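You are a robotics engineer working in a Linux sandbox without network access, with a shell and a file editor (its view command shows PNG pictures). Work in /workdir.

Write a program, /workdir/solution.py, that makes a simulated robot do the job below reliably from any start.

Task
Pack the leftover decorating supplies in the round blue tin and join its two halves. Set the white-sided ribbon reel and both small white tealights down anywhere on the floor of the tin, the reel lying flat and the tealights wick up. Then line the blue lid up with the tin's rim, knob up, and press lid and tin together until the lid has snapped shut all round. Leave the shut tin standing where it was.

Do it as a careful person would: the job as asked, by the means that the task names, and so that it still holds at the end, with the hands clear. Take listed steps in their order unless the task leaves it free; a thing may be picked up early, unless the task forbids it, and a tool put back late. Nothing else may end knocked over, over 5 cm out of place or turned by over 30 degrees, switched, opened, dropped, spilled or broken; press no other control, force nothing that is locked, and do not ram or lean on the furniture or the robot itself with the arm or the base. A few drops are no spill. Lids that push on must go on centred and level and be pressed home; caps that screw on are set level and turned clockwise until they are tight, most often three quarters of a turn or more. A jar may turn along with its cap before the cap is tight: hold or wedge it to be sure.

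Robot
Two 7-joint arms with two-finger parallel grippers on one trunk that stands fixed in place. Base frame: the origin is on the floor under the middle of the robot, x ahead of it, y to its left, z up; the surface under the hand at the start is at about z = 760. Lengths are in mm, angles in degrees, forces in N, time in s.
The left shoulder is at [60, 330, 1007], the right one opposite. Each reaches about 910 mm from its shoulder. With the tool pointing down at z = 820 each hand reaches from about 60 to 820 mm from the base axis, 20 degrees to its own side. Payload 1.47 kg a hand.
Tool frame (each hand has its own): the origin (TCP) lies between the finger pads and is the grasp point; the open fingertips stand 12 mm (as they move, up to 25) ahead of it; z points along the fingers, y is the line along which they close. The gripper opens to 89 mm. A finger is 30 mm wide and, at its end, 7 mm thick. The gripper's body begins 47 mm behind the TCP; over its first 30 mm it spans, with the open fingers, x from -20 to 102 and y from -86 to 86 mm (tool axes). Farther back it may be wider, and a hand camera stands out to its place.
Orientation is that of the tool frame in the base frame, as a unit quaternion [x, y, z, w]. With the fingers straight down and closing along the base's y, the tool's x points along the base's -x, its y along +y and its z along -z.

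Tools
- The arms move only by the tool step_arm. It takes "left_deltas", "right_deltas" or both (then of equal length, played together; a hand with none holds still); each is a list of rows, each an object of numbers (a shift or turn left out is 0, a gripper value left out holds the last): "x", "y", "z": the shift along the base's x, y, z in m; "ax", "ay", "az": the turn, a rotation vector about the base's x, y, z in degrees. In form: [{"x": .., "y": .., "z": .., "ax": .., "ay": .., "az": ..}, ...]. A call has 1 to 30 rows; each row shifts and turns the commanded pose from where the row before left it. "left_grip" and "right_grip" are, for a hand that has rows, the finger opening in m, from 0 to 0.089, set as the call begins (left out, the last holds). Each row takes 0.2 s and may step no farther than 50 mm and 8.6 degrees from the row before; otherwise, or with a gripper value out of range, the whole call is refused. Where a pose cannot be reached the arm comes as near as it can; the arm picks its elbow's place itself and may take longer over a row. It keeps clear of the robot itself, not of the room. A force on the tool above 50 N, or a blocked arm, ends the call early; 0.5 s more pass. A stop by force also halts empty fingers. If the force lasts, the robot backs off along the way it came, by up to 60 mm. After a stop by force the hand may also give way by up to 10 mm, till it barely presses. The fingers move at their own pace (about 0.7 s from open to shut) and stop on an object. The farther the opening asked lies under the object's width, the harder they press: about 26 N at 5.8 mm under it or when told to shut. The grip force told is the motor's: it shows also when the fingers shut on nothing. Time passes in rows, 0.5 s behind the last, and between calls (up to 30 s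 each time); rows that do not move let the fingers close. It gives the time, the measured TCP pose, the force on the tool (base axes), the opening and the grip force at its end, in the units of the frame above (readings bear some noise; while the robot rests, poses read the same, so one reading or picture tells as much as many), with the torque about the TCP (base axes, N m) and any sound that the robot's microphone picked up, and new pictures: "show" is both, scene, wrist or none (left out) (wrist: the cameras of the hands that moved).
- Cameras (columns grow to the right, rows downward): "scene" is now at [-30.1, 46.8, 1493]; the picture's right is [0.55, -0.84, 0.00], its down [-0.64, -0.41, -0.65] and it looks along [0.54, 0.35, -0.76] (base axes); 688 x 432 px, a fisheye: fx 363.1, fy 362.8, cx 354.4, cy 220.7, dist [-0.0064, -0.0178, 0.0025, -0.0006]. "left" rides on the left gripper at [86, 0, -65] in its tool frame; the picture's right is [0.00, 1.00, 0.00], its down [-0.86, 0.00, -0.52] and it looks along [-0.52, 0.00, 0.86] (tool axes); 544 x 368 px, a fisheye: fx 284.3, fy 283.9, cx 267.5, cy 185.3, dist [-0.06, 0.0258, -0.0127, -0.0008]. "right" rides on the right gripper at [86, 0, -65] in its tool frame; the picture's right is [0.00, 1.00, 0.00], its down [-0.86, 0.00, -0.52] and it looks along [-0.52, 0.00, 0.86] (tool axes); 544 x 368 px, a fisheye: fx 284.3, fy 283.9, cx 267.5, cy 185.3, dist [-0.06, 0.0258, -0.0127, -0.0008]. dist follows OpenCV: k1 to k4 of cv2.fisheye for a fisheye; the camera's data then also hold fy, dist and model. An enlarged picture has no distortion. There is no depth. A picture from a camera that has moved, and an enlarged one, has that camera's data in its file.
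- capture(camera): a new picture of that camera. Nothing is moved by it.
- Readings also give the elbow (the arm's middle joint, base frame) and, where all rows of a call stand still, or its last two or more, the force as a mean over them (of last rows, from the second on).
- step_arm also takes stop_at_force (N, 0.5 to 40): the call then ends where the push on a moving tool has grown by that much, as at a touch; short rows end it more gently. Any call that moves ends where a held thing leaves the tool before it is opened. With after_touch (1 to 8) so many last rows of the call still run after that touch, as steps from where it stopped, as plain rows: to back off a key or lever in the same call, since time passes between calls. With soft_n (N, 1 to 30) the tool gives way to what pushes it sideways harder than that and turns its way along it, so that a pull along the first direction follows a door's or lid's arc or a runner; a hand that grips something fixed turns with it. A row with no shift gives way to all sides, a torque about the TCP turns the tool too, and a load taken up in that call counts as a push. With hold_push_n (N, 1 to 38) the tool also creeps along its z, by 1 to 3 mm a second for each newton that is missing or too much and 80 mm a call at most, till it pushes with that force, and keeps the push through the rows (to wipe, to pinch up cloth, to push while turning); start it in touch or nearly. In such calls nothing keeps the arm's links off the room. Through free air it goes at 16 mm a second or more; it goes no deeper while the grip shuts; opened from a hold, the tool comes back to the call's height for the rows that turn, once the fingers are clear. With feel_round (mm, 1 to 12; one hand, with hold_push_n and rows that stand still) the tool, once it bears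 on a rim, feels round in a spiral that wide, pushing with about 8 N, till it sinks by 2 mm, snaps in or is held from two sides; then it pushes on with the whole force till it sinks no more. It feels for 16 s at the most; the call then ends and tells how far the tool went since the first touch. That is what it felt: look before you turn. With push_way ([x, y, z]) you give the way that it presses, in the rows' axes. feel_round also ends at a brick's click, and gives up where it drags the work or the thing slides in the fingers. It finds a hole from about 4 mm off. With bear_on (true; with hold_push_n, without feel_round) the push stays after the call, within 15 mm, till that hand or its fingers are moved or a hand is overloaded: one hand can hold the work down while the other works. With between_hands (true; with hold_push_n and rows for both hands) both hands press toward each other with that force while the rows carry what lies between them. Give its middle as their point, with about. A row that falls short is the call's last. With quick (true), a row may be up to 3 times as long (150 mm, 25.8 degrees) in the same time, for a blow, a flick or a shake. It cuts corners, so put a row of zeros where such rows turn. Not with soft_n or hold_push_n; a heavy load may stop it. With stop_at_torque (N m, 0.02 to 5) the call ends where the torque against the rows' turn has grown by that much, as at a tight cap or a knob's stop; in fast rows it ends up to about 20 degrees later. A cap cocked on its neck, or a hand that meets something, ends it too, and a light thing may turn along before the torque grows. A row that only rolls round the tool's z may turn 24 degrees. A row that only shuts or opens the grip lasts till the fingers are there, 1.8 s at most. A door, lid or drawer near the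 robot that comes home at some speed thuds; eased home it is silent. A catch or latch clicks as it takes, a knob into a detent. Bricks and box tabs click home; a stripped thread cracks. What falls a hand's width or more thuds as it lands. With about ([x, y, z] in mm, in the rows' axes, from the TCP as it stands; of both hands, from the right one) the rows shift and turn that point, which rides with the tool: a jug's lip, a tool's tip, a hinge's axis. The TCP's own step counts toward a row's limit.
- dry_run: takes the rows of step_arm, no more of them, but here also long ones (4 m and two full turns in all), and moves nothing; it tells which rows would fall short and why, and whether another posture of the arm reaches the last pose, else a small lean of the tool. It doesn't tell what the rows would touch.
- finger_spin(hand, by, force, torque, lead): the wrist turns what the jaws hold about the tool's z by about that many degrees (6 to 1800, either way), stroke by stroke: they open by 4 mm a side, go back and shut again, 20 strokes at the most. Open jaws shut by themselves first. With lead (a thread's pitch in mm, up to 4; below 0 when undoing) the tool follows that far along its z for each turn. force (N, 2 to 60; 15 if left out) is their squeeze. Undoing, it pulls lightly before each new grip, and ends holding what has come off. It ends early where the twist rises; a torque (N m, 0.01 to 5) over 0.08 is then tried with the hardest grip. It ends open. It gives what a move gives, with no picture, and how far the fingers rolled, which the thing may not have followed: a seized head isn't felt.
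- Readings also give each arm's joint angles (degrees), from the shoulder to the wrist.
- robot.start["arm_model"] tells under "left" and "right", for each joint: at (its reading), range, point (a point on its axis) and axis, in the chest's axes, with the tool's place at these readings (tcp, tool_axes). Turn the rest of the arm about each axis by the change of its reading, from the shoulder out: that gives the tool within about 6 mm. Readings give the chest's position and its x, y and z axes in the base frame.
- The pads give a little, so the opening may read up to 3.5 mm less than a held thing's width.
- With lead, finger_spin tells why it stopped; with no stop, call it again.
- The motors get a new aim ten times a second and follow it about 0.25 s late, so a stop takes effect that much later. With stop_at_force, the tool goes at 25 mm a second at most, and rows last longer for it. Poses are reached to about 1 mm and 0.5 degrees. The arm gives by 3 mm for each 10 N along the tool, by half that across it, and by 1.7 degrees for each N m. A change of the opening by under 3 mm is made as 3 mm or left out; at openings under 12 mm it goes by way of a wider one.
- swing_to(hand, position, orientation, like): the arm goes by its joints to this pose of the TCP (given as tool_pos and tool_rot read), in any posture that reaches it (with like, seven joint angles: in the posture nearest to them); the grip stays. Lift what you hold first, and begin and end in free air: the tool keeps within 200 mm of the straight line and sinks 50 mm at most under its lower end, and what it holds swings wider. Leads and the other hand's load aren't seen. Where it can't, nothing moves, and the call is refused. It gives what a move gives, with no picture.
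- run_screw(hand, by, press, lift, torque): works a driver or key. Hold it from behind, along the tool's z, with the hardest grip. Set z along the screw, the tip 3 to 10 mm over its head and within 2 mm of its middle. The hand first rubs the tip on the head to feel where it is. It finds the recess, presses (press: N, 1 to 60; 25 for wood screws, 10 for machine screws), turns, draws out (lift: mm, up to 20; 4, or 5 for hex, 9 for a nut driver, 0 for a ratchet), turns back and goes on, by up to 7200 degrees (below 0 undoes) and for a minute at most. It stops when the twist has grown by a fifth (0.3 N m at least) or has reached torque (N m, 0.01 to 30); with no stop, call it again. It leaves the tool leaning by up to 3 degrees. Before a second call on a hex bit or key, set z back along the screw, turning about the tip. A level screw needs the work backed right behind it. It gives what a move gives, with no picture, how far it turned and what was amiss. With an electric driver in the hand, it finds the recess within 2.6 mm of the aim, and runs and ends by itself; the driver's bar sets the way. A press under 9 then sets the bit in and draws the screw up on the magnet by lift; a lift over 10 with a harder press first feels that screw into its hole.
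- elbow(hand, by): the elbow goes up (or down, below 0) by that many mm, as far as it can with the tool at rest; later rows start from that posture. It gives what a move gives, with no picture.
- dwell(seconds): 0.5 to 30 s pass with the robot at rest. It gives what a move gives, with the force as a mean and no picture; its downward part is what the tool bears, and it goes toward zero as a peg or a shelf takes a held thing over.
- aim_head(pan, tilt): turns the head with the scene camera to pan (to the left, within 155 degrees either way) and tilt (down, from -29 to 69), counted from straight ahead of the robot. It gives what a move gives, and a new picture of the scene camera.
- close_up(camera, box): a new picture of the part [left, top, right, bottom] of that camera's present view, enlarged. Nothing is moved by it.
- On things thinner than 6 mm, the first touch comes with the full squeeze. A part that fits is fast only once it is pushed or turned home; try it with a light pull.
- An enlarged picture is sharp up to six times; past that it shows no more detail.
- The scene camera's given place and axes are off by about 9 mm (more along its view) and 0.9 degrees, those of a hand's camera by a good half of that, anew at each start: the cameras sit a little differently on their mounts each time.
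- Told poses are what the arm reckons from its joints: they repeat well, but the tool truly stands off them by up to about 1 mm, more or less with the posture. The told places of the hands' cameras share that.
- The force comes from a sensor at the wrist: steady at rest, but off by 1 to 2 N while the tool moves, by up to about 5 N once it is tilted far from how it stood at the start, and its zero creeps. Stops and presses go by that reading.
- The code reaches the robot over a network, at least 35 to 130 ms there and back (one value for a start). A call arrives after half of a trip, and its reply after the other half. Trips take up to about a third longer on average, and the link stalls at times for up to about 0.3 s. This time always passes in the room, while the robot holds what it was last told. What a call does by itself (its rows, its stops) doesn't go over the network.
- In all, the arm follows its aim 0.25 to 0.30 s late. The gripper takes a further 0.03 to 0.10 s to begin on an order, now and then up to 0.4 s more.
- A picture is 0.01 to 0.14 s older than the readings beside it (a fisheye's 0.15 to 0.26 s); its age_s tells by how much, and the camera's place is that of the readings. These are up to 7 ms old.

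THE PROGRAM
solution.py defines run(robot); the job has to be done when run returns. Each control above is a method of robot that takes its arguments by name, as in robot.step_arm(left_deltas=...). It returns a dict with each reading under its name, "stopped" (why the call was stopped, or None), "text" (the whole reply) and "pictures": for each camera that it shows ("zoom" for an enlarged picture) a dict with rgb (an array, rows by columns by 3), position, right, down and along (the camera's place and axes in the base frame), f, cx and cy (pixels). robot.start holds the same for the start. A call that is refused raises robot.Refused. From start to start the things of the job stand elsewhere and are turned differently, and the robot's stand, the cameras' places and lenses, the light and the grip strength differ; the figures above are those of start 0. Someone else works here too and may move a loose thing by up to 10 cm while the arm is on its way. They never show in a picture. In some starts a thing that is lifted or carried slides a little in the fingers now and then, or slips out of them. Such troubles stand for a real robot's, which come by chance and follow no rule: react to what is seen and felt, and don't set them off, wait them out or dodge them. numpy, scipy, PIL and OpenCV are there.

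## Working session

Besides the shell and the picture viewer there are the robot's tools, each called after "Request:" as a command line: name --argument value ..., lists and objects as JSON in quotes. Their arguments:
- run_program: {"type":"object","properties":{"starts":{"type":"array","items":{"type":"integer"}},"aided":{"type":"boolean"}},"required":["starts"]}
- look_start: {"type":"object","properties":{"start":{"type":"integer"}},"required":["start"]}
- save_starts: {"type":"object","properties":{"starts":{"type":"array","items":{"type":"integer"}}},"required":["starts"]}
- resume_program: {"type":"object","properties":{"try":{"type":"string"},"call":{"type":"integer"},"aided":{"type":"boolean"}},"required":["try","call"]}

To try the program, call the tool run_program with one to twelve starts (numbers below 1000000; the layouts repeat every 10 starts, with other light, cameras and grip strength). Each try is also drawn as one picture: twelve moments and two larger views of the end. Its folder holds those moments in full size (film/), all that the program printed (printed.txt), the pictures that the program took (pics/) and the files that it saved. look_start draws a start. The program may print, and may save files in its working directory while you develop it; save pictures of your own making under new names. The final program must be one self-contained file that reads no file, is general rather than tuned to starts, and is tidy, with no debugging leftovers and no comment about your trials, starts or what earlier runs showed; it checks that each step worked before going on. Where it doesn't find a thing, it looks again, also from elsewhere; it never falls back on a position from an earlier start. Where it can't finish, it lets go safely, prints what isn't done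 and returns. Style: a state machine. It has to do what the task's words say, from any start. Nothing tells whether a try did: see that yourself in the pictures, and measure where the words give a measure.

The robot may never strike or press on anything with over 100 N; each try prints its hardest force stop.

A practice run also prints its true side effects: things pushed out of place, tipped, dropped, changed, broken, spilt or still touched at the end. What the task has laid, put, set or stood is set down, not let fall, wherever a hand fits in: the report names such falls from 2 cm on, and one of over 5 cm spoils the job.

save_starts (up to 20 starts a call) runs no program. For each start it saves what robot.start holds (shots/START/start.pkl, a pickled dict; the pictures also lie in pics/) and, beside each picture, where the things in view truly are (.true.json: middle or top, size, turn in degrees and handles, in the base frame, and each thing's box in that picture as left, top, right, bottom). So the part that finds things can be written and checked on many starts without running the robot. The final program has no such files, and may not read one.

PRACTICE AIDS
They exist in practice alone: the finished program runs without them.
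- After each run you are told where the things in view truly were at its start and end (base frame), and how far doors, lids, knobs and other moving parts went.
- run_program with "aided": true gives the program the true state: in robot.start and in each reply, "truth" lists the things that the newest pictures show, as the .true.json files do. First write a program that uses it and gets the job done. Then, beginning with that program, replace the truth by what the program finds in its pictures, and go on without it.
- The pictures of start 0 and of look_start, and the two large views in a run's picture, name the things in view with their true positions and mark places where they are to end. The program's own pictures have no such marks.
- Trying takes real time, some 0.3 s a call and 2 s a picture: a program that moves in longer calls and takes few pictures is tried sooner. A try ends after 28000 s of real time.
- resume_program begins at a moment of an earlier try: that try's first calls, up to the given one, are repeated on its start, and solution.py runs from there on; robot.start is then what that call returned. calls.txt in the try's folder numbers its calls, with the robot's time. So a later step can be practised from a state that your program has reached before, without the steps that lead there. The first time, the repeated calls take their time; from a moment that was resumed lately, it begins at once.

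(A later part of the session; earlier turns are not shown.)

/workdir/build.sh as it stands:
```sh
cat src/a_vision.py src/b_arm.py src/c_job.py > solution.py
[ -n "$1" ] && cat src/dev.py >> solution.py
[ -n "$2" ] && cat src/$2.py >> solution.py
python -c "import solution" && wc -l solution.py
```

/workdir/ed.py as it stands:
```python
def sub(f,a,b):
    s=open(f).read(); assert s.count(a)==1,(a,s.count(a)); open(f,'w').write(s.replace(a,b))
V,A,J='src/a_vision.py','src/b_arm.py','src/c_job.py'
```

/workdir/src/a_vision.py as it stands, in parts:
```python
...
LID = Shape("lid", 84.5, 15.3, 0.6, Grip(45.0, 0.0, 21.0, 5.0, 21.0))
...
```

```bash
cd /workdir && sh build.sh && wc -l solution.py && sed -n 1,400p solution.py
```

```text
1059 solution.py
1059 solution.py
"""Packs a ribbon reel and two tealights into a round tin and presses the tin's lid shut.

Lengths are in mm, angles in degrees and forces in N, all in the robot's base frame.
"""
from collections import Counter, namedtuple
from dataclasses import dataclass

import cv2
import numpy as np
from scipy.ndimage import gaussian_filter1d
from scipy.optimize import least_squares
from scipy.spatial import cKDTree
from scipy.spatial.transform import Rotation

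UP = np.array([0.0, 0.0, 1.0])
TABLE = 760.0
TIN_FLOOR = TABLE + 4.0
TIN_RIM = TABLE + 50.0
LID_SEAT = TABLE + 37.0  # the lid's lower edge while it rests on the rim

# The fingers come down `opening` wide and close toward `squeeze` with their tips `tips` over the
# thing's foot; they then read `width`, give or take `slack`.
Grip = namedtuple("Grip", "opening squeeze width slack tips")
# `support` is the share of a thing's outline that has to show for it to be taken as found.
Shape = namedtuple("Shape", "name radius height support grip")
TIN = Shape("tin", 83.0, 50.0, 0.55, None)
LID = Shape("lid", 84.5, 15.3, 0.6, Grip(45.0, 0.0, 21.0, 5.0, 21.0))
REEL = Shape("reel", 40.0, 22.0, 0.55, Grip(89.0, 62.0, 64.0, 8.0, 1.7))
TEALIGHT = Shape("tealight", 19.0, 17.0, 0.8, Grip(50.0, 31.0, 38.0, 4.0, 3.0))


class Trouble(Exception):
    """A step did not work out."""


class Astray(Trouble):
    """A thing got away near `place`, and may lie anyhow."""

    def __init__(self, message, place):
        super().__init__(message)
        self.place = place


# ---------------------------------------------------------------- geometry

def heading(degrees):
    """Unit vectors in the plane of the table."""
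    angle = np.radians(degrees)
    return np.stack([np.cos(angle), np.sin(angle)], axis=-1)


def at_height(xy, z):
    xy = np.asarray(xy, float)[..., :2]
    return np.concatenate([xy, np.broadcast_to(z, xy.shape[:-1])[..., None]], axis=-1)


def apart(a, b):
    """The level distance between points."""
    return np.linalg.norm(np.asarray(a)[..., :2] - np.asarray(b)[..., :2], axis=-1)


def unit(vectors):
    return vectors / np.linalg.norm(vectors, axis=-1, keepdims=True)


def leaning(tilt, way):
    """The unit vector that leans from the vertical by `tilt` toward the heading `way`."""
    return at_height(np.sin(np.radians(tilt)) * heading(way), np.cos(np.radians(tilt)))


def slant(axis):
    """The angle between a unit vector and the vertical."""
    return np.degrees(np.arccos(np.clip(axis[2], -1, 1)))


def tilt_to(axis):
    """The shortest turn that takes the vertical to a unit vector."""
    return Rotation.from_quat([-axis[1], axis[0], 0.0, 1.0 + axis[2]])


def circle(centre, radius, step=5.0, axis=UP):
    return centre + tilt_to(axis).apply(at_height(radius * heading(np.arange(0, 360, step)), 0.0))


def plan_grid(middle, half, step):
    line = np.arange(-half, half + step / 2, step)
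    return np.stack(np.meshgrid(middle[0] + line, middle[1] + line, indexing="ij"), axis=-1)


# ---------------------------------------------------------------- seeing

class View:
    """A picture with its camera's pose, corrected by the camera's mounting error where that is known."""

    def __init__(self, picture, mount=None, hand_pose=None):
        self.hand_pose = hand_pose
        self.rgb = picture["rgb"].astype(np.float32)
        self.white = self.rgb.min(axis=2)
        self.blue = np.ascontiguousarray(self.rgb[..., 2])
        self.focal = np.array([picture["f"], picture.get("fy", picture["f"])])
        self.middle = np.array([picture["cx"], picture["cy"]])
        self.dist = picture.get("dist")
        self.told_place = np.array(picture["position"], float)
        axes = np.column_stack([picture["right"], picture["down"], picture["along"]])
        self.told_axes = Rotation.from_matrix(axes).as_matrix()
        self.place, self.axes, self.doubt = self.told_place, self.told_axes, 25.0
        if mount is not None:
            self.remount(mount)

    def remount(self, mount):
        self.doubt = 4.0
        self.place = self.told_place + self.told_axes @ mount[:3]
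        self.axes = self.told_axes @ Rotation.from_rotvec(mount[3:], degrees=True).as_matrix()

    def bend(self, angle):
        if self.dist is None:
            return np.tan(np.minimum(angle, 1.5))
        k, square = self.dist, angle * angle
        return angle * (1 + square * (k[0] + square * (k[1] + square * (k[2] + square * k[3]))))

    def rays(self, points):
        """Rays to points of the room, in the camera's own axes."""
        return (points - self.place) @ self.axes

    def project(self, points):
        rays = self.rays(points)
        off = np.hypot(rays[..., 0], rays[..., 1]) + 1e-9
        angle = np.arctan2(off, rays[..., 2])
        pixels = self.middle + self.focal * rays[..., :2] * (self.bend(angle) / off)[..., None]
        return np.where((angle < 1.3)[..., None], pixels, -1000.0)

    def sample(self, image, points):
        """The image's values at points of the room (NaN outside the picture)."""
        pixels = self.project(points).astype(np.float32).reshape(len(points), -1, 2)
        values = cv2.remap(image, pixels, None, cv2.INTER_LINEAR,
                           borderMode=cv2.BORDER_CONSTANT, borderValue=(np.nan,) * 3)
        return values.reshape(points.shape[:-1] + image.shape[2:])

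    def on_plane(self, rays, z):
        rays = rays @ self.axes.T
        return self.place + rays * ((z - self.place[2]) / rays[..., 2])[..., None]

    def grain(self, point):
        """The size of a pixel at a point of the room."""
        return np.linalg.norm(point - self.place) / self.focal[0]


@dataclass
class Sighting:
    """A round thing as it was seen: the middle, axis and radius of its face.

    `support` is the share of the outline that showed, `view` the view that showed it best and `rays` the
    outline in that view.
    """
    shape: Shape
    centre: np.ndarray
    axis: np.ndarray
    radius: float
    support: float
    view: View
    rays: np.ndarray

    @property
    def foot(self):
        return self.centre - self.shape.height * self.axis

    def lies_at(self, height):
        return abs(self.foot[2] - height) < 5.0 and slant(self.axis) < 12.0


def trace_edge(view, image, ring, outward, reach, either_way):
    """How far outward of each point of a ring the image darkens most (or has its sharpest edge), and how much."""
    grain = view.grain(ring.mean(axis=0))
    offsets = np.arange(-reach - 2 * grain, reach + 2 * grain, grain / 4)
    profile = view.sample(image, ring[:, None] + offsets[:, None] * outward[:, None])
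    fall = np.nan_to_num(-4 * gaussian_filter1d(profile, 2.5, axis=1, order=1, mode="nearest"))
    if either_way:
        fall = np.abs(fall - gaussian_filter1d(fall, 8.0, axis=1, mode="nearest"))
    peak = (fall[:, 1:-1] >= fall[:, :-2]) & (fall[:, 1:-1] > fall[:, 2:]) & (np.abs(offsets[1:-1]) <= reach)
    index = 1 + np.argmax(np.where(peak, fall[:, 1:-1], -1), axis=1)
    rows = np.arange(len(ring))
    before, top, after = (fall[rows, index + k] for k in (-1, 0, 1))
    shift = np.clip(0.5 * (before - after) / np.minimum(before - 2 * top + after, -1e-6), -0.5, 0.5)
    return offsets[index] + shift * grain / 4, np.where(peak[rows, index - 1], top, 0)


def trace_outline(view, shape, centre, axis, radius, reach, pale_ground):
    """Traces the edge of a thing's face (of the lid, its whole outline) near where it is expected.

    Gives the edge's points, how far they lie outside the expected ring (NaN where no edge shows), and how
    the ring moves there with the thing's shift (3), tilt (2) and radius.
    """
    step = 3.0 if shape.radius > 50 else 5.0
    out = circle(np.zeros(3), 1.0, step, axis)
    ring = centre + radius * out
    if shape is LID:
        ring[((view.place - ring) * out).sum(axis=1) > 0] -= shape.height * axis
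    across = unit(np.cross(np.cross(axis, out), view.place - ring))
    offset, contrast = trace_edge(view, view.blue if shape is LID else view.white, ring, across, reach, pale_ground)
    faces_us = unit(view.place - centre) @ axis > 0.2
    tilt = -radius * (across @ axis)[:, None] * heading(np.arange(0, 360, step))
    motion = np.column_stack([across, tilt, (across * out).sum(axis=1)])
    return ring + offset[:, None] * across, np.where(faces_us & (contrast > 2.0), offset, np.nan), motion


def fit_outline(views, shape, centre, axis=UP, radius=None, pale_ground=False):
    """Fits a round thing from a first guess: from one view at that height, from several anywhere."""
    radius = radius or shape.radius
    grain = min(view.grain(centre) for view in views)
    if len(views) == 1:  # a camera that sits askew sees the thing a little tilted
        stiffness = np.array([1e-3, 1e-3, 1e6, *[5e5 / views[0].doubt ** 2] * 2, 0.5])
        leeway = (1.2 if pale_ground else 0.7) * grain + 0.1
    else:
        stiffness = np.array([1e-3, 1e-3, 1e-3, 30.0, 30.0, 20.0])
        leeway = 1.2 * grain + 0.1
    for window in (3.0 + grain, 2.0 + grain, 2.5 * grain, 1.5 * grain):
        traces = [trace_outline(view, shape, centre, axis, radius, window, pale_ground) for view in views]
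        edges, offsets, motions = (np.array(part) for part in zip(*traces))
        seen = ~np.isnan(offsets)
        if seen.sum() < 12:
            return None
        offset, motion, step = offsets[seen], motions[seen], np.zeros(6)
        pull = stiffness * [0, 0, 0, *-axis[:2] * (len(views) == 1), shape.radius - radius]
        for scale in np.geomspace(window, 0.5 * grain, 8):
            weighted = motion.T / (1 + ((offset - motion @ step) / scale) ** 2) ** 2
            step = np.linalg.solve(weighted @ motion + np.diag(stiffness), weighted @ offset + pull)
        centre, axis, radius = centre + step[:3], tilt_to(axis).apply(unit(UP + [*step[3:5], 0])), radius + step[5]
    good = np.abs(offsets - motions @ step) < leeway
    shares = good.mean(axis=1)
    best = np.argmax(shares)
    return Sighting(shape, centre, axis, radius, np.sort(shares)[-3:].mean(), views[best],
                    views[best].rays(edges[best][good[best]]))


def colours(sighting, inner, outer):
    """The colours on a band round the middle of a thing's face."""
    points = np.stack([circle(sighting.centre, radius, 10.0, sighting.axis) for radius in np.linspace(inner, outer, 6)])
    values = sighting.view.sample(sighting.view.rgb, points).reshape(-1, 3)
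    values = values[~np.isnan(values[:, 0])]
    return values if len(values) else np.zeros((1, 3))


def blueness(rgb):
    return (rgb[..., 2] - rgb[..., 0]) / (rgb[..., 2] + rgb[..., 0] + 20)


def looks_right(sighting):
    """Tells the thing from other round things by its size and its face."""
    shape, view, centre = sighting.shape, sighting.view, sighting.centre
    leeway = 0.6 + 0.8 * view.grain(centre) + shape.radius * view.doubt / (view.place[2] - centre[2])
    if abs(sighting.radius - shape.radius) > leeway:
        return False
    face = colours(sighting, 0.4 * shape.radius, 0.8 * shape.radius)
    if shape is LID:
        return np.percentile(blueness(face), 75) > 0.13
    dim, usual = np.percentile(face.min(axis=1), [20, 50])
    if abs(np.median(blueness(face))) > 0.2 or usual < 40:
        return False
    if shape is REEL:
        return np.percentile(colours(sighting, 2, 11).min(axis=1), 20) < 0.8 * usual
    return shape is TIN or dim > 0.6 * usual


def sift(sightings, support):
    """The sightings that hold, best first, one for each thing."""
    found = []
    for seen in sorted(filter(None, sightings), key=lambda seen: -seen.support):
        if seen.support >= support and looks_right(seen) and all(
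                np.linalg.norm(seen.centre - other.centre) > 0.8 * seen.shape.radius for other in found):
            found.append(seen)
    return found


def peaks(score, places, spacing, least, most):
    """The indices of the highest scores that lie well apart."""
    score = score.copy()
    for _ in range(most):
        best = np.unravel_index(np.argmax(score), score.shape)
        if score[best] < least:
            return
        score[np.linalg.norm(places - places[best], axis=-1) < spacing] = 0
        yield best


def ring_scores(image, radius):
    """How well the edges of a plan image lie along a ring of that many cells round each cell."""
    along, across = (np.nan_to_num(slope) for slope in np.gradient(cv2.GaussianBlur(image, (5, 5), 1.0)))
    edges = (along + 1j * across) ** 2 / (along ** 2 + across ** 2 + 2.0)
    offsets = plan_grid((0, 0), np.ceil(radius + 3), 1.0) @ [1, 1j]
    ring = np.exp(-0.5 * (np.abs(offsets) - radius) ** 2)
    kernel = ring / ring.sum() * np.exp(2j * np.angle(offsets))
    return sum(cv2.filter2D(part(edges), -1, part(kernel), borderType=cv2.BORDER_CONSTANT)
               for part in (np.real, np.imag))


def shading(view, shape):
    """The image in which a thing stands out best."""
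    return blueness(view.rgb) * 150 if shape is LID else view.white


def find(views, shape, middle, half, foot=TABLE, support=None, pale_ground=False):
    """All things of a shape that lie flat at height `foot` in a square round `middle`, best first."""
    support = support or shape.support
    step = 1.0 if shape is TEALIGHT else 2.0
    grid = at_height(plan_grid(middle, half + shape.radius + 6, step), foot + shape.height)
    images = [view.sample(shading(view, shape), grid) for view in views]
    spread = shape.radius * views[0].doubt / (views[0].place[2] - foot - shape.height) // step
    radii = shape.radius + step * np.arange(-spread, spread + 1)
    scores = np.mean([[ring_scores(image, radius / step) for radius in radii] for image in images], axis=0)
    score, radius = scores.max(axis=0), radii[scores.argmax(axis=0)]
    score[np.abs(grid[..., :2] - middle[:2]).max(axis=-1) > half] = 0
    fits = [fit_outline(views, shape, grid[at], UP, radius[at], pale_ground)
            for at in peaks(score, grid, 0.5 * shape.radius, 0.15, 12)]
    return [seen for seen in sift(fits, support) if seen.lies_at(foot)]


def find_fallen(views, shape, middle, half, support):
    """All things of a shape round `middle`, however they lie or lean, best first."""
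    step = 0.55 * shape.radius ** 0.45
    plan = plan_grid(middle, half + shape.radius, step)
    grid = np.stack([at_height(plan, z) for z in np.arange(TABLE - 2 * step, TABLE + 110, step)], axis=2)
    votes = np.zeros((9, *grid.shape[:3]), np.float32)  # as a form in an edge's direction, at each point
    for view in views:
        image = cv2.GaussianBlur(shading(view, shape), (0, 0), 0.6 * step / view.grain(grid[0, 0, 0]))
        slope = np.nan_to_num(np.gradient(view.sample(image, grid)))
        steep = (slope ** 2).sum(axis=0)
        votes += (np.multiply.outer(np.eye(3), steep) - 3 * slope * slope[:, None]).reshape(votes.shape) / (steep + 8)
    turn = 1.3 * np.degrees(2 * step / shape.radius)
    axes = [leaning(tilt, way) for tilt in np.linspace(0, 90, round(90 / turn) + 1) if tilt < 35 or shape is not LID
            for way in np.linspace(0, 360, 1 + round(360 * np.sin(np.radians(tilt)) / turn), endpoint=False)]
    score, choice = np.zeros(grid.shape[:3], np.float32), np.zeros(grid.shape[:3], int)
    for index, axis in enumerate(axes):
        total = 0
        for out in circle(np.zeros(3), 1.0, 15.0, axis)[:12]:
            along = np.cross(axis, out).astype(np.float32)
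            edge = np.tensordot(np.outer(along, along).ravel(), votes, 1)
            cells = np.round(out * shape.radius / step).astype(int)
            total = total + np.roll(edge, cells, (0, 1, 2)) + np.roll(edge, -cells, (0, 1, 2))
        choice[total > score] = index
        score = np.maximum(score, total)
    score[np.abs(grid[..., :2] - middle[:2]).max(axis=-1) > half] = 0
    fits = [fit_outline(views, shape, grid[at], side * axes[choice[at]], pale_ground=shape is not LID)
            for at in peaks(score, grid, 3 * step, 1.0, 30) for side in (1, -1) if side * axes[choice[at]][2] > -0.3]
    return sift(fits, support)


def fit_mount(sightings):
    """A hand camera's mounting error from several sightings of the tin's rim, and the misfit that is left."""
    def misfits(unknown):
        parts = []
        for sighting in sightings:
            sighting.view.remount(unknown[:6])
            edge = sighting.view.on_plane(sighting.rays, TIN_RIM)
            parts.append((apart(edge, unknown[6:]) - TIN.radius) / np.sqrt(len(edge)))
        return np.concatenate(parts)

    usual = np.array([4.0, 4.0, 10.0, 0.4, 0.4, 0.4])
    best = np.concatenate([np.zeros(6), sightings[-1].centre[:2]])
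    for _ in range(3):
        best = least_squares(lambda unknown: np.concatenate([misfits(unknown) / 0.25, unknown[:6] / usual]), best).x
        misfit = np.linalg.norm(misfits(best)) / np.sqrt(len(sightings))
        sightings = [fit_outline([seen.view], TIN, at_height(best[6:], TIN_RIM)) or seen for seen in sightings]
    return best[:6], misfit


def raised_points(views, middle):
    """Points of whatever stands up from the table round `middle`, by matching edges between the views."""
    def blur(image, sigma):
        return cv2.GaussianBlur(image, (0, 0), sigma)

    def edges(view):
        light = np.log(view.rgb + 15)
        light = np.dstack([light.mean(axis=2), 1.5 * (light[..., 0] - light[..., 2])])
        return blur(light, 0.8) - blur(light, 3.0)

    images = [edges(view) for view in views]
    levels = TABLE + np.arange(0, 125, 2.5)
    grid = at_height(plan_grid(middle, 140, 1.4), TABLE + 40)
    clouds = []
    for view, image in zip(views, images):
        own, rays = view.sample(image, grid), view.rays(grid)
        costs = []
        for level in levels:
            points = view.on_plane(rays, level)
            unlike = [blur(np.abs(other.sample(seen, points) - own).sum(axis=-1), 1.5)
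                      for other, seen in zip(views, images) if other is not view]
            costs.append(np.sort(np.nan_to_num(unlike, nan=1.0), axis=0)[:2].mean(axis=0))
        costs = np.array(costs)
        best, least = costs.argmin(axis=0), costs.min(axis=0)
        strength = blur(np.abs(own).sum(axis=-1), 1.5)
        sure = (least < 0.55 * costs[:2].min(axis=0)) & (least < 0.65 * strength) & (strength > 0.035)
        sure &= (best > 2) & (best < len(levels) - 1)
        clouds.append(view.on_plane(rays[sure], levels[best[sure]]))
    points = np.concatenate(clouds)
    votes = sum(cKDTree(cloud).query(points, distance_upper_bound=3.0)[0] < 3.0 for cloud in clouds)
    return 2.0 * np.unique(np.round(points[votes >= 2] / 2.0), axis=0)


# ---------------------------------------------------------------- moving
# A pose is [x, y, z, yaw, roll, pitch] of the TCP; with all angles at zero the fingers point down and
```

```bash
cd /workdir && cat build.sh && sed -n 400,760p solution.py
```

```text
cat src/a_vision.py src/b_arm.py src/c_job.py > solution.py
[ -n "$1" ] && cat src/dev.py >> solution.py
[ -n "$2" ] && cat src/$2.py >> solution.py
python -c "import solution" && wc -l solution.py
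# A pose is [x, y, z, yaw, roll, pitch] of the TCP; with all angles at zero the fingers point down and
# the hand's camera is on the robot's side.

DOWN = Rotation.from_quat([0, 1, 0, 0])
EASY_TURN = 20.0  # of the hand against the line from its shoulder, clear of the last joint's stop
TRAVEL = 930.0  # a height of the TCP at which the hand is clear of the things of the job
TOUCH = 3.0


def orientation(pose):
    tilt = Rotation.from_rotvec([pose[4], pose[5], 0], degrees=True)
    return Rotation.from_euler("z", pose[3], degrees=True) * tilt * DOWN


def as_pose(place, rotation, near_yaw):
    turned = rotation * DOWN.inv()
    yaw = 2 * np.degrees(np.arctan2(*turned.as_quat()[2:]))
    yaw = near_yaw + (yaw - near_yaw + 180) % 360 - 180
    tilt = (Rotation.from_euler("z", -yaw, degrees=True) * turned).as_rotvec(degrees=True)
    return np.array([*place, yaw, *tilt[:2]])


def lean(pose):
    """The angle between the fingers and the vertical."""
    return np.hypot(pose[4], pose[5])


def backed(pose, distance):
    """The pose drawn back along the fingers."""
    return pose - np.concatenate([orientation(pose).apply([0, 0, distance]), np.zeros(3)])


def shifted(pose, x=0.0, y=0.0, z=0.0):
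    return pose + [x, y, z, 0, 0, 0]


def tips_ahead(opening):
    """How far the fingertips, which swing on links, stand ahead of the TCP."""
    return np.sqrt(55.0 ** 2 - (opening / 2 - 9) ** 2) - 29.9


def grip_pose(shape, foot, yaw, pitch=0.0, axis=UP):
    """The pose in which the hand, pitched against a thing's axis, holds it with its underside at `foot`."""
    sine = np.sin(np.radians(pitch))
    tips = at_height(-17 * sine * abs(sine) * heading(yaw), shape.grip.tips + 15 * abs(sine))
    upright = backed(np.array([*tips, yaw, 0.0, pitch]), tips_ahead(shape.grip.width))
    tilt = tilt_to(axis)
    return as_pose(foot + tilt.apply(upright[:3]), tilt * orientation(upright), yaw)


def clearance(pose, opening, obstacles):
    """The least gap between obstacle points and the hand as it comes along its fingers to a pose."""
    half, tips = opening / 2, tips_ahead(opening)
    boxes = np.array([[-15, 15, half + 7, 25], [-9, 9, half + 13, tips - 8], [-15, 15, half + 30, tips - 46],
                      [-20, 30, 86, -47], [0, 112, 25, -55], [-60, 115, 86, -77]])
    back, front, side, end = boxes.T[:, :, None]
    x, y, z = orientation(pose).inv().apply(obstacles - pose[:3]).T
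    gaps = np.array([np.maximum(back - x, x - front), np.abs(y) - side, z - end])
    return (np.linalg.norm(np.maximum(gaps, 0), axis=0) + np.minimum(gaps.max(axis=0), 0)).min()


class Arm:
    """One arm with its gripper and camera."""

    def __init__(self, robot, side):
        self.robot, self.side = robot, side
        self.sign = 1 if side == "left" else -1
        self.shoulder = np.array([60.0, 330.0 * self.sign, 1007.0])
        self.mount = None
        self.parked = False
        self.held = None
        self.sounds = []
        self.note(robot.start)

    def note(self, reply):
        place = np.array(reply[f"{self.side}_tool_pos"], float)
        self.pose = as_pose(place, Rotation.from_quat(reply[f"{self.side}_tool_rot"]), self.yaw(place, 100.0))
        self.width = reply[f"{self.side}_grip_width"]
        self.grip_force = reply[f"{self.side}_grip_force"]
        self.sounds += [sound for sound in ("snap", "pop") if sound in str(reply.get("heard"))]

    def bearing(self, point):
        return np.degrees(np.arctan2(point[1] - self.shoulder[1], point[0] - self.shoulder[0]))

    def yaw(self, point, turn=EASY_TURN):
        return self.bearing(point) + self.sign * turn

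    def over(self, point, z, turn=EASY_TURN):
        return np.array([point[0], point[1], z, self.yaw(point, turn), 0.0, 0.0])

    def reaches(self, pose):
        axis = orientation(pose).apply([0, 0, 1])
        span = pose[:3] - 247 * axis - self.shoulder
        along = span @ axis
        return np.hypot(along, np.linalg.norm(span - along * axis) - 76) < 640

    def grips(self, shape):
        return self.grip_force > 2.5 and abs(self.width - shape.grip.width) < shape.grip.slack

    def play(self, rows, opening=None, **options):
        """One call of the arm; raises Astray if what the hand held is gone."""
        options[f"{self.side}_deltas"] = rows
        if opening is not None:
            options[f"{self.side}_grip"] = opening / 1000
        reply = self.robot.step_arm(**options)
        self.note(reply)
        if self.held and "left the tool" in (reply["stopped"] or ""):
            self.note(self.robot.dwell(seconds=0.8))
        if self.held and not self.grips(self.held):
            lost, self.held = self.held, None
            raise Astray(f"the {lost.name} slipped out of the fingers", self.pose[:3])
        return reply

    def glide(self, goal, step, **options):
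        """Goes straight to a pose; tells whether a force stopped the hand on the way."""
        self.parked = False
        for _ in range(12):
            way = goal - self.pose
            count = int(np.ceil(max(np.linalg.norm(way[:3]) / step, np.linalg.norm(way[3:]) / 7, 1e-3)))
            poses = np.linspace(self.pose, goal, count + 1)[:31]
            rows = [dict(zip(("x", "y", "z", "ax", "ay", "az"), map(float, (
                *(after - before)[:3] / 1000,
                *(orientation(after) * orientation(before).inv()).as_rotvec(degrees=True)))))
                for before, after in zip(poses, poses[1:])]
            stopped = self.play(rows, **options)["stopped"]
            if stopped and "left the tool" not in stopped:
                return True
            if not stopped and count <= 30:
                return False
        raise Trouble(f"the {self.side} arm keeps stopping")

    def move(self, goal, step=35.0, within=2.5, **options):
        """Goes to a pose through free air and checks that it got there."""
        for _ in range(5):
            if self.glide(goal, step, **options):
                raise Trouble(f"the {self.side} arm was stopped on its way")
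            error = goal - self.pose
            if np.linalg.norm(error[:3]) < within and np.linalg.norm(error[3:]) < 1.5:
                return
        if np.linalg.norm(error[:3]) > 3.0:
            raise Trouble(f"the {self.side} arm does not reach {goal[:3].round()}")

    def feel(self, goal, step=2.0):
        """Goes slowly toward a pose; tells whether the hand touched something on the way."""
        return self.glide(goal, step, stop_at_force=TOUCH)

    def lower(self, pose):
        """Lowers the held thing till it rests; tells whether it did so at about that pose."""
        touched = self.feel(shifted(pose, z=10.0), 4.0) or self.feel(shifted(pose, z=-6.0), 1.5)
        return touched and self.pose[2] < pose[2] + 12

    def set_fingers(self, opening):
        self.play([{}] * 4, opening)

    def grasp(self, shape):
        self.set_fingers(shape.grip.squeeze)
        self.play([{}] * 2)
        if not self.grips(shape):
            raise Trouble(f"the fingers did not get hold of the {shape.name}")
        self.held = shape

    def release(self):
        shape, self.held = self.held, None
        self.set_fingers(shape.grip.opening)
        self.play([{}])

    def rise(self, z=TRAVEL):
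        """Draws the hand back along its fingers, as far toward that height as the arm reaches."""
        for distance in np.arange((z - self.pose[2]) / np.cos(np.radians(min(lean(self.pose), 45))), 3.0, -10.0):
            if self.reaches(backed(self.pose, distance)):
                self.glide(backed(self.pose, distance), 20.0)
                return

    def look(self):
        """A view from the hand's camera, taken once the hand has come to rest."""
        for _ in range(3):
            before = self.pose
            picture = self.play([{}], show="wrist")["pictures"][self.side]
            if np.linalg.norm(self.pose - before) < 1.2:
                break
        return View(picture, self.mount, self.pose)

    def sees_wick(self, tealight, view):
        """Whether an enlarged picture from where a view was taken shows a dark wick in a tealight's middle."""
        self.move(view.hand_pose)
        middle, half = view.project(tealight.centre), 11.0 / view.grain(tealight.centre)
        limits = np.tile(view.white.shape[::-1], 2)
        box = np.clip(np.concatenate([middle - half, middle + half]).round(), 0, limits).astype(int).tolist()
        zoom = View(self.robot.close_up(camera=self.side, box=box)["pictures"]["zoom"], self.mount)
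        face = zoom.sample(zoom.white, at_height(plan_grid(tealight.centre, 9.0, 0.25), tealight.centre[2]))
        face = cv2.blur(np.nan_to_num(face, nan=255.0), (3, 3))
        spots = face / cv2.morphologyEx(face, cv2.MORPH_CLOSE, np.ones((21, 21)))
        return spots.min() < 0.8

    def park(self):
        """Takes the hand aside, in the posture that leaves its last joint free to turn."""
        if not self.parked:
            self.rise()
            home = self.over((330.0, 420.0 * self.sign), 1000.0)
            self.note(self.robot.swing_to(hand=self.side, position=home[:3].tolist(),
                                          orientation=orientation(home).as_quat().tolist(),
                                          like=[-18, -35, 0, 130, 0, 85, -160]))
            self.parked = True


# ---------------------------------------------------------------- planning

WORK_AREA = np.array([520.0, 0.0]), 620.0
LOOKOUTS = ((430.0, 230.0), (520.0, 40.0), (590.0, 330.0), (400.0, 500.0), (280.0, 170.0))
HANDOVER = np.array([420.0, 0.0, 960.0])
ENTRY = 110.0  # how far back from a grasp the hand lines up
ASKEW = 35.0  # the room left under a carried thing that may hang askew
TURNS = np.arange(EASY_TURN, 201.0, 6.0)

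Grasp = namedtuple("Grasp", "pose pitch")


def tin_points(tin, contents):
    """Obstacle points for the tin and what it holds."""
    wall = [circle(tin.centre - depth * UP, TIN.radius, 6.0) for depth in (0.0, 20.0, 40.0)]
    faces = [circle(seen.centre, seen.shape.radius * share, 6.0) for seen in contents for share in (0.3, 0.65, 1.0)]
    return np.concatenate(wall + faces)


def points_beside(points, thing, tin):
    """The points that belong neither to the thing nor to the tin."""
    local = tilt_to(thing.axis).inv().apply(points - thing.centre)
    beyond, above = np.hypot(local[:, 0], local[:, 1]) - thing.shape.radius, local[:, 2]
    own = (beyond < np.clip(13 - above / 2, 4, 13)) & (above > -thing.shape.height - 13)
    return points[~own & (apart(points, tin.centre) > TIN.radius + 8)]


def freest(arm, shape, grasps, obstacles, blocked=()):
    """The grasp within reach that keeps the hand farthest from the things round it."""
    def merit(grasp):
        pose = grasp.pose
        gap = min(clearance(pose, shape.grip.opening, obstacles), 15.0)
        tried = sum(apart(pose, other) < 20 and abs((pose[3] - other[3] + 90) % 180 - 90) < 20 for other in blocked)
        return gap - 0.015 * abs(pose[3] - arm.yaw(pose)) - 0.4 * max(lean(pose), abs(grasp.pitch)) - 15 * tried

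    grasps = [grasp for grasp in grasps
              if lean(grasp.pose) < 36 and arm.reaches(grasp.pose) and arm.reaches(backed(grasp.pose, ENTRY))]
    if not grasps:
        raise Trouble(f"the place of the {shape.name} is out of reach")
    return max(grasps, key=merit)


def plan_grasp(arm, thing, obstacles, blocked):
    shape, foot = thing.shape, thing.foot
    pitches = [pitch for pitch in (0, -8, 8, -15, 15, -30, 30, -45, 45, -60, 60)
               if abs(pitch) <= (0 if shape is LID else 15 + slant(thing.axis))]
    grasps = [Grasp(grip_pose(shape, foot, arm.yaw(foot, turn), pitch, thing.axis), pitch)
              for turn in TURNS for pitch in pitches]
    return freest(arm, shape, grasps, obstacles, blocked)


def plan_return(arm, shape, pitch, place, obstacles):
    """The pose for putting a thing on the table, as flat as a hand that holds it at that pitch can."""
    tilt = np.clip(pitch, -30, 30) - pitch
    foot = at_height(place, TABLE + shape.radius * abs(np.sin(np.radians(tilt))))
    grasps = [Grasp(grip_pose(shape, foot, yaw, pitch, leaning(tilt, yaw)), pitch) for yaw in arm.yaw(foot, TURNS)]
    return freest(arm, shape, grasps, obstacles).pose


def plan_spot(arm, shape, pitch, tin, contents):
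    """The foot and the yaw for setting a thing down in the tin, leaving room for what is still to come."""
    obstacles = tin_points(tin, contents)
    turns = TURNS[::2]
    distances = (27.0,) if shape is REEL and not contents else np.arange(0, TIN.radius - shape.radius - 4, 6.0)
    feet = np.concatenate([circle(at_height(tin.centre, TIN_FLOOR), distance, 10.0) for distance in distances])
    room = TIN.radius - 1 - shape.radius - apart(feet, tin.centre)
    for other in contents:
        room = np.minimum(room, apart(feet, other.centre) - shape.radius - other.shape.radius)
    feet, room = feet[room > 1], room[room > 1]
    if not len(feet):
        raise Trouble(f"there is no room for the {shape.name} in the tin")
    holds = [grip_pose(shape, np.zeros(3), yaw, pitch) for yaw in arm.yaw(tin.centre, turns)]
    gaps = np.array([[clearance(shifted(hold, *foot), shape.grip.opening, obstacles) for hold in holds]
                     for foot in feet])
    merits = np.minimum(gaps, room[:, None]) - 0.01 * turns
    merit = merits.max(axis=1)
    if shape is TEALIGHT and not any(other.shape is TEALIGHT for other in contents):
        between = (apart(feet[:, None], feet) - 2 * shape.radius) / 2
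        merit = np.minimum(merit, np.minimum(merit, between).max(axis=1)) + 0.01 * merit
    best = np.argmax(merit)
    return feet[best], holds[np.argmax(merits[best])][3]


def highest_on_way(shape, start, end, obstacles):
    """The height that a carried thing has to clear: that of the tin's rim or of whatever is on the way."""
    way = np.linspace(start[:2], end[:2], 40)
    near = cKDTree(way).query(obstacles[:, :2])[0] < shape.radius + 20
    return obstacles[near, 2].max(initial=TIN_RIM)


# ---------------------------------------------------------------- the job

class Job:
    """The state machine: each state is a method that returns the next state."""

    MOST_STEPS = 250
    MOST_TROUBLES = 12  # with any one thing

    def __init__(self, robot):
        self.robot = robot
        self.arms = [Arm(robot, "left"), Arm(robot, "right")]
        self.tin_place = None  # the latest guess
        self.tin = None  # the latest sighting
        self.contents = []  # what lies in the tin as it should
        self.wanted = None  # the shape that is next
        self.guess = None  # where to look for it
        self.leads = []  # further places to look, after it has got away
        self.thing = None  # the sighting of it
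        self.in_the_open = False
        self.upside_down = False
        self.obstacles = None
        self.grasp = None
        self.hang = 0.0  # how far the held thing reaches below the TCP
        self.home = None  # its place on the table, with the obstacles there
        self.misses = []
        self.blocked = []
        self.shut = False

    def run(self):
        state, troubles = self.find_tin, Counter()
        for _ in range(self.MOST_STEPS):
            try:
                state = state()
            except (Trouble, self.robot.Refused) as trouble:
                print(f"{state.__name__}: {trouble}")
                if isinstance(trouble, Astray):
                    self.leads = [trouble.place, self.tin.centre, trouble.place]
                troubles[len(self.contents)] += 1
                state = self.recover
            if state is None or troubles[len(self.contents)] > self.MOST_TROUBLES:
                break
        self.finish()

    # States

    def find_tin(self):
        self.tin_place = self.search_for(TIN)
        for arm in reversed(self.arms):
            if arm.mount is None:
                self.use(arm)
                self.calibrate()
        return self.inspect

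    def inspect(self):
        self.look_in_tin()
        return self.search

    def search(self):
        """Picks the next thing (the reel, the tealights, the lid) and finds where it lies."""
        self.wanted, self.home = self.to_do()[0], None
        self.guess = self.search_for(self.wanted)
        self.use(self.nearer_arm(self.guess))
        if self.wanted is LID:
            self.tin = self.sight_tin()
        return self.survey
```

```bash
cd /workdir && sed -n 760,1150p solution.py
```

```text
        return self.survey

    def survey(self):
        """Finds a thing that lies in the open from above and maps what stands round it."""
        arm, shape = self.arm, self.wanted
        arm.move(self.survey_pose(-10.0, 0.0), opening=89.0)
        found = self.outside_tin(find([arm.look()], shape, self.guess, 130.0, support=0.65))
        if not found:
            return self.retrieve
        self.guess = min((seen.centre for seen in found), key=lambda at: apart(at, self.guess))
        views = self.look_round()
        found = find(views[-1:], shape, self.guess, 4.0, support=0.5)
        if not found:
            print(f"the {shape.name} is no longer to be seen at {self.guess[:2].round()}")
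            return self.retrieve
        self.size_up(found[0], views)
        self.in_the_open, self.home = True, (found[0].foot, self.obstacles)
        return self.pick

    def retrieve(self):
        """Looks from all sides for a thing that has got away, however it lies."""
        arm, shape = self.arm, self.wanted
        views = self.look_round()
        for turn in (105.0, 150.0, 195.0):
            arm.move(arm.over(self.survey_pose(0.0, 0.0), TRAVEL + 15, turn))
            views.append(arm.look())
        found, support = [], shape.support
        if shape is TEALIGHT:  # its small outline is easily mimicked by clutter
            support = 0.89
            for foot in (TABLE + 2, TIN_FLOOR + REEL.height):
                found += self.unpacked(find(views, shape, self.guess, 130.0, foot, support, pale_ground=True))
        found = found or self.unpacked(find_fallen(views, shape, self.guess, 110.0, support))
        if not found:
            self.misses.append((shape, self.guess))
            raise Trouble(f"no {shape.name} is to be seen near {self.guess[:2].round()}")
        thing = min(found, key=lambda seen: apart(seen.centre, self.guess)) if shape is TEALIGHT else found[0]
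        if apart(thing.centre, self.guess) > 45:
            self.guess = thing.centre
            return self.retrieve
        print(f"the {shape.name} lies at {thing.foot.round()}, tilted by {slant(thing.axis):.0f} degrees")
        self.size_up(thing, views[:4])
        self.in_the_open, self.home = False, self.home or (thing.foot, self.obstacles)
        return self.pick

    def pick(self):
        arm, shape, thing = self.arm, self.wanted, self.thing
        pose, pitch = plan_grasp(arm, thing, self.obstacles, self.blocked)
        arm.move(backed(pose, ENTRY), opening=shape.grip.opening)
        touched = arm.feel(backed(pose, 38.0), 5.0)
        if self.in_the_open and not touched:
            found = find([arm.look()], shape, thing.centre, 6.0, support=0.5)
            if not found:
                print(f"the {shape.name} is no longer to be seen at {thing.foot[:2].round()}")
                arm.rise()
                return self.retrieve
            pose = shifted(pose, *(found[0].centre - thing.centre)[:2])
            arm.move(backed(pose, 38.0), within=1.0)
        if touched or (arm.feel(pose) and np.linalg.norm((arm.pose - pose)[:3]) > 3.0):
            self.blocked.append(pose)
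            raise Trouble(f"the hand touched something on its way to the {shape.name}")
        arm.grasp(shape)
        self.grasp, self.leads = Grasp(arm.pose, pitch), []
        self.hang = arm.pose[2] - thing.foot[2] + shape.radius * np.hypot(*thing.axis[:2])
        print(f"took the {shape.name} at {thing.foot[:2].round()}")
        if self.upside_down:
            return self.turn_over
        if not thing.lies_at(TABLE) or apart(thing.centre, self.tin.centre) < TIN.radius:
            return self.recover
        return self.line_up if shape is LID else self.set_down

    def turn_over(self):
        """Hands a tealight that lay wick down to the other hand, which takes it by its wick's end."""
        giver, taker = sorted(self.arms, key=lambda arm: arm is not self.arm)
        toward = np.array([0.0, giver.sign, 0.0])
        half = TEALIGHT.height / 2 * toward
        offer = grip_pose(TEALIGHT, HANDOVER - half, 90.0 * giver.sign, self.grasp.pitch, toward)
        take = grip_pose(TEALIGHT, HANDOVER + half, 0.0, 0.0, -toward)
        giver.rise()
        giver.move(offer, 20.0, within=1.0)
        taker.move(backed(take, ENTRY), opening=TEALIGHT.grip.opening)
        taker.move(backed(take, 30.0), 10.0, within=1.0)
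        if taker.feel(take) and np.linalg.norm((taker.pose - take)[:3]) > 3.0:
            taker.move(backed(take, ENTRY))
            raise Trouble("the hands touched each other")
        taker.grasp(TEALIGHT)
        giver.release()
        giver.move(backed(offer, ENTRY), 10.0)
        self.use(taker)
        self.grasp = Grasp(take, 0.0)
        print("turned the tealight over")
        return self.set_down

    def set_down(self):
        arm, shape, pitch = self.arm, self.wanted, self.grasp.pitch
        foot, yaw = plan_spot(arm, shape, pitch, self.tin, self.contents)
        pose = grip_pose(shape, foot, yaw, pitch)
        self.carry_over(pose, TIN_FLOOR)
        if not find([arm.look()], TIN, self.tin.centre, 4.0, support=0.3):
            raise Trouble("the tin is not where it was")
        if not arm.lower(pose):
            raise Trouble(f"the {shape.name} did not come to rest on the tin's floor")
        arm.release()
        arm.rise(880.0)
        self.look_in_tin()
        if not any(seen.shape is shape and apart(seen.centre, foot) < 20 for seen in self.contents):
            raise Astray(f"the {shape.name} does not lie in the tin as it should", foot)
        print(f"set the {shape.name} down at {foot[:2].round()}")
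        return self.search

    def line_up(self):
        """Brings the lid over the tin and lowers it till it rests on the rim all round."""
        arm = self.arm
        seat = arm.over(self.tin.centre, self.grasp.pose[2] + LID_SEAT - TABLE)
        self.carry_over(seat, LID_SEAT)
        for _ in range(3):
            arm.move(shifted(seat, z=24.0), 10.0)
            view = arm.look()
            found = find([view], LID, arm.pose, 12.0, LID_SEAT + arm.pose[2] - seat[2], support=0.45)
            if not found:
                raise Trouble("the lid has shifted in the fingers")
            lid = view.place + (found[0].centre - view.place) * LID.radius / found[0].radius
            seat[:3] = arm.pose[:3] + at_height(self.tin.centre, LID_SEAT + LID.height) - lid
            arm.move(shifted(seat, z=17.0), 4.0, within=0.6)
            if arm.feel(shifted(seat, z=-6.0), 1.0) and arm.pose[2] < seat[2] + 2.5:
                return self.press
            print(f"the lid stopped {arm.pose[2] - seat[2]:.1f} mm over its seat")
        raise Trouble("the lid does not go onto the rim")

    def press(self):
        """Presses the lid home by its knob; the fingers open before they rise, so as not to pull on it."""
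        arm = self.arm
        arm.sounds.clear()
        for force in (22.0, 36.0):
            if arm.sounds[-1:] != ["snap"]:
                arm.play([{}] * 15, hold_push_n=force, soft_n=2.0)
        if arm.sounds[-1:] != ["snap"]:
            raise Trouble("the lid did not snap")
        arm.play([{}] * 10, hold_push_n=3.0, soft_n=2.0)
        arm.release()
        arm.rise(880.0)
        return self.check

    def check(self):
        arm = self.arm
        arm.move(arm.over(self.tin.centre, 880.0), opening=89.0)
        if arm.sounds[-1:] != ["snap"] or not find([arm.look()], LID, self.tin.centre, 8.0, LID_SEAT - 1):
            raise Astray("the lid is not shut", self.tin.centre)
        self.shut = True
        return None

    def recover(self):
        self.let_go()
        if self.leads:
            self.guess = self.leads.pop()
            return self.retrieve
        return self.inspect if self.tin_place is not None and all(
            arm.mount is not None for arm in self.arms) else self.find_tin

    # Looking

    def to_do(self):
        packed = [seen.shape for seen in self.contents]
        return [REEL] * (1 - packed.count(REEL)) + [TEALIGHT] * (2 - packed.count(TEALIGHT)) + [LID]

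    def outside_tin(self, sightings):
        return [seen for seen in sightings if seen.shape is TIN or apart(seen.centre, self.tin.centre) > TIN.radius]

    def unpacked(self, sightings):
        return [seen for seen in sightings if not any(
            seen.shape is other.shape and np.linalg.norm(seen.centre - other.centre) < 15 for other in self.contents)]

    def lookouts(self):
        """Views of the table from one place after another."""
        for arm in self.arms:
            arm.park()
        for pan in (0.0, 25.0, -25.0):
            yield View(self.robot.aim_head(pan=pan, tilt=52.0)["pictures"]["scene"])
        for x, y in LOOKOUTS:
            for arm in self.arms:
                self.use(arm)
                arm.move(arm.over((x, y * arm.sign), 1020.0), opening=89.0)
                yield arm.look()

    def search_for(self, shape):
        for view in self.lookouts():
            for seen in self.outside_tin(find([view], shape, *WORK_AREA)):
                missed = sum(kind is shape and apart(place, seen.centre) < 40 for kind, place in self.misses)
                if missed < 2 and apart(self.nearer_arm(seen.centre).shoulder, seen.centre) < 830:
                    return seen.centre
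        raise Trouble(f"no {shape.name} was found")

    def survey_pose(self, ahead, aside):
        arm = self.arm
        bearing = arm.bearing(self.guess)
        distance = min(apart(arm.shoulder, self.guess), 650.0) + ahead
        return arm.over(arm.shoulder[:2] + distance * heading(bearing) + aside * heading(bearing + 90), TRAVEL)

    def look_round(self):
        views = []
        for ahead, aside in ((-60.0, 0.0), (-20.0, 45.0), (20.0, 0.0), (-20.0, -45.0)):
            self.arm.move(self.survey_pose(ahead, aside), opening=89.0)
            views.append(self.arm.look())
        return views

    def size_up(self, thing, views):
        """Notes the thing that is to be picked up, which way up it lies and what stands round it."""
        self.thing = thing
        self.upside_down = (thing.shape is TEALIGHT and slant(thing.axis) < 12
                            and not self.arm.sees_wick(thing, thing.view))
        self.obstacles = np.concatenate([points_beside(raised_points(views, thing.centre), thing, self.tin),
                                         tin_points(self.tin, self.contents)])

    def sight_tin(self, z=875.0, turn=EASY_TURN, aside=0.0):
        """Looks at the tin from above and notes its place."""
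        arm = self.arm
        arm.move(arm.over(self.tin_place[:2] + [0.0, aside], z, turn), opening=89.0)
        found = find([arm.look()], TIN, self.tin_place, 130.0)
        if not found:
            self.tin_place = None
            raise Trouble("the tin is not to be seen")
        self.tin_place = found[0].centre
        return found[0]

    def calibrate(self):
        """Finds how the hand's camera really sits, from the tin's rim seen at several heights and turns."""
        sightings = [self.sight_tin(*stand) for stand in
                     ((1000.0, 20.0, 60.0), (900.0, 190.0), (930.0, 105.0, -40.0), (875.0, 20.0))]
        mount, misfit = fit_mount(sightings)
        if misfit > 0.8:
            raise Trouble(f"the {self.arm.side} camera's views of the tin do not agree")
        self.arm.mount = mount

    def look_in_tin(self):
        sightings = [self.sight_tin(turn=turn) for turn in (120.0, 70.0, EASY_TURN)]
        views = [seen.view for seen in sightings]
        self.tin, self.contents = sightings[-1], []
        for shape, most in ((REEL, 1), (TEALIGHT, 2)):
            free = TIN.radius - shape.radius + 2
            found = find(views, shape, self.tin.centre, free, TIN_FLOOR, pale_ground=True)
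            found = [seen for seen in found if apart(seen.centre, self.tin.centre) < free and all(
                apart(seen.centre, other.centre) > shape.radius + other.shape.radius - 4 for other in self.contents)]
            self.contents += [seen for seen in found if shape is REEL or self.arm.sees_wick(seen, views[-1])][:most]

    # Moving

    def nearer_arm(self, point):
        return min(self.arms, key=lambda arm: apart(arm.shoulder, point))

    def use(self, arm):
        """Makes room for an arm to work."""
        self.arm = arm
        for other in self.arms:
            if other is not arm:
                other.park()

    def carry_over(self, pose, ground, margin=13.0):
        """Lifts the held thing and carries it to over a pose in which it stands at the height `ground`."""
        arm = self.arm
        height = highest_on_way(arm.held, arm.pose, pose, np.concatenate([self.obstacles, self.home[1]])) + margin
        arm.rise(height + self.hang)
        arm.move(shifted(pose, z=height - ground), 20.0, within=1.2)

    def put_back(self):
        """Puts the held thing back on the table where it came from, or else down where the hand is."""
        arm, (place, obstacles) = self.arm, self.home
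        try:
            pose = plan_return(arm, arm.held, self.grasp.pitch, place, obstacles)
            self.carry_over(pose, TABLE, ASKEW)
        except Trouble:
            if not arm.held:
                raise
            pose = plan_return(arm, arm.held, self.grasp.pitch, arm.pose, obstacles)
            self.carry_over(pose, TABLE, ASKEW)
        arm.lower(pose)
        arm.release()

    def let_go(self):
        """Sets down what the hand still holds and draws the hand clear."""
        arm = self.arm
        self.use(arm)
        if arm.held:
            self.put_back()
        elif self.wanted and arm.width < self.wanted.grip.opening - 3:
            arm.set_fingers(self.wanted.grip.opening)
        arm.rise()

    def finish(self):
        for step in (self.let_go, self.arms[0].park, self.arms[1].park):
            try:
                step()
            except (Trouble, self.robot.Refused) as trouble:
                print(f"{step.__name__}: {trouble}")
        if self.shut:
            print("Done: the reel and both tealights are in the tin, and its lid has snapped shut.")
        else:
            print("Not done. Still to be put in place: " + ", ".join(shape.name for shape in self.to_do()) + ".")


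def run(robot):
    Job(robot).run()
```

```bash
cd /workdir && python - <<'E'
from ed import *
sub(J, """            lid = view.place + (found[0].centre - view.place) * LID.radius / found[0].radius
""", """            # Its apparent size tells how far along the line of sight the lid really hangs.
            lid = view.place + (found[0].centre - view.place) * LID.radius / found[0].radius
""")
E
cat src/flip.py; sh build.sh dev flip
```

```text
class Flipper(Job):
    """Practice harness: turns the first tealight wick down and puts it back, then goes on as usual."""
    flipped = False

    def to_do(self):
        todo = Job.to_do(self)
        return todo[1:] if todo[0] is REEL else todo

    def pick(self):
        if not self.flipped and self.wanted is TEALIGHT:
            self.upside_down = True
        return Job.pick(self)

    def set_down(self):
        if not self.flipped:
            self.flipped = True
            self.use(self.arm)
            self.put_back()
            self.arm.rise()
            return self.search
        Job.set_down(self)
        return None if self.upside_down or len(self.contents) == 2 else self.search


def run(robot):
    Flipper(Logged(robot)).run()
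1117 solution.py
```

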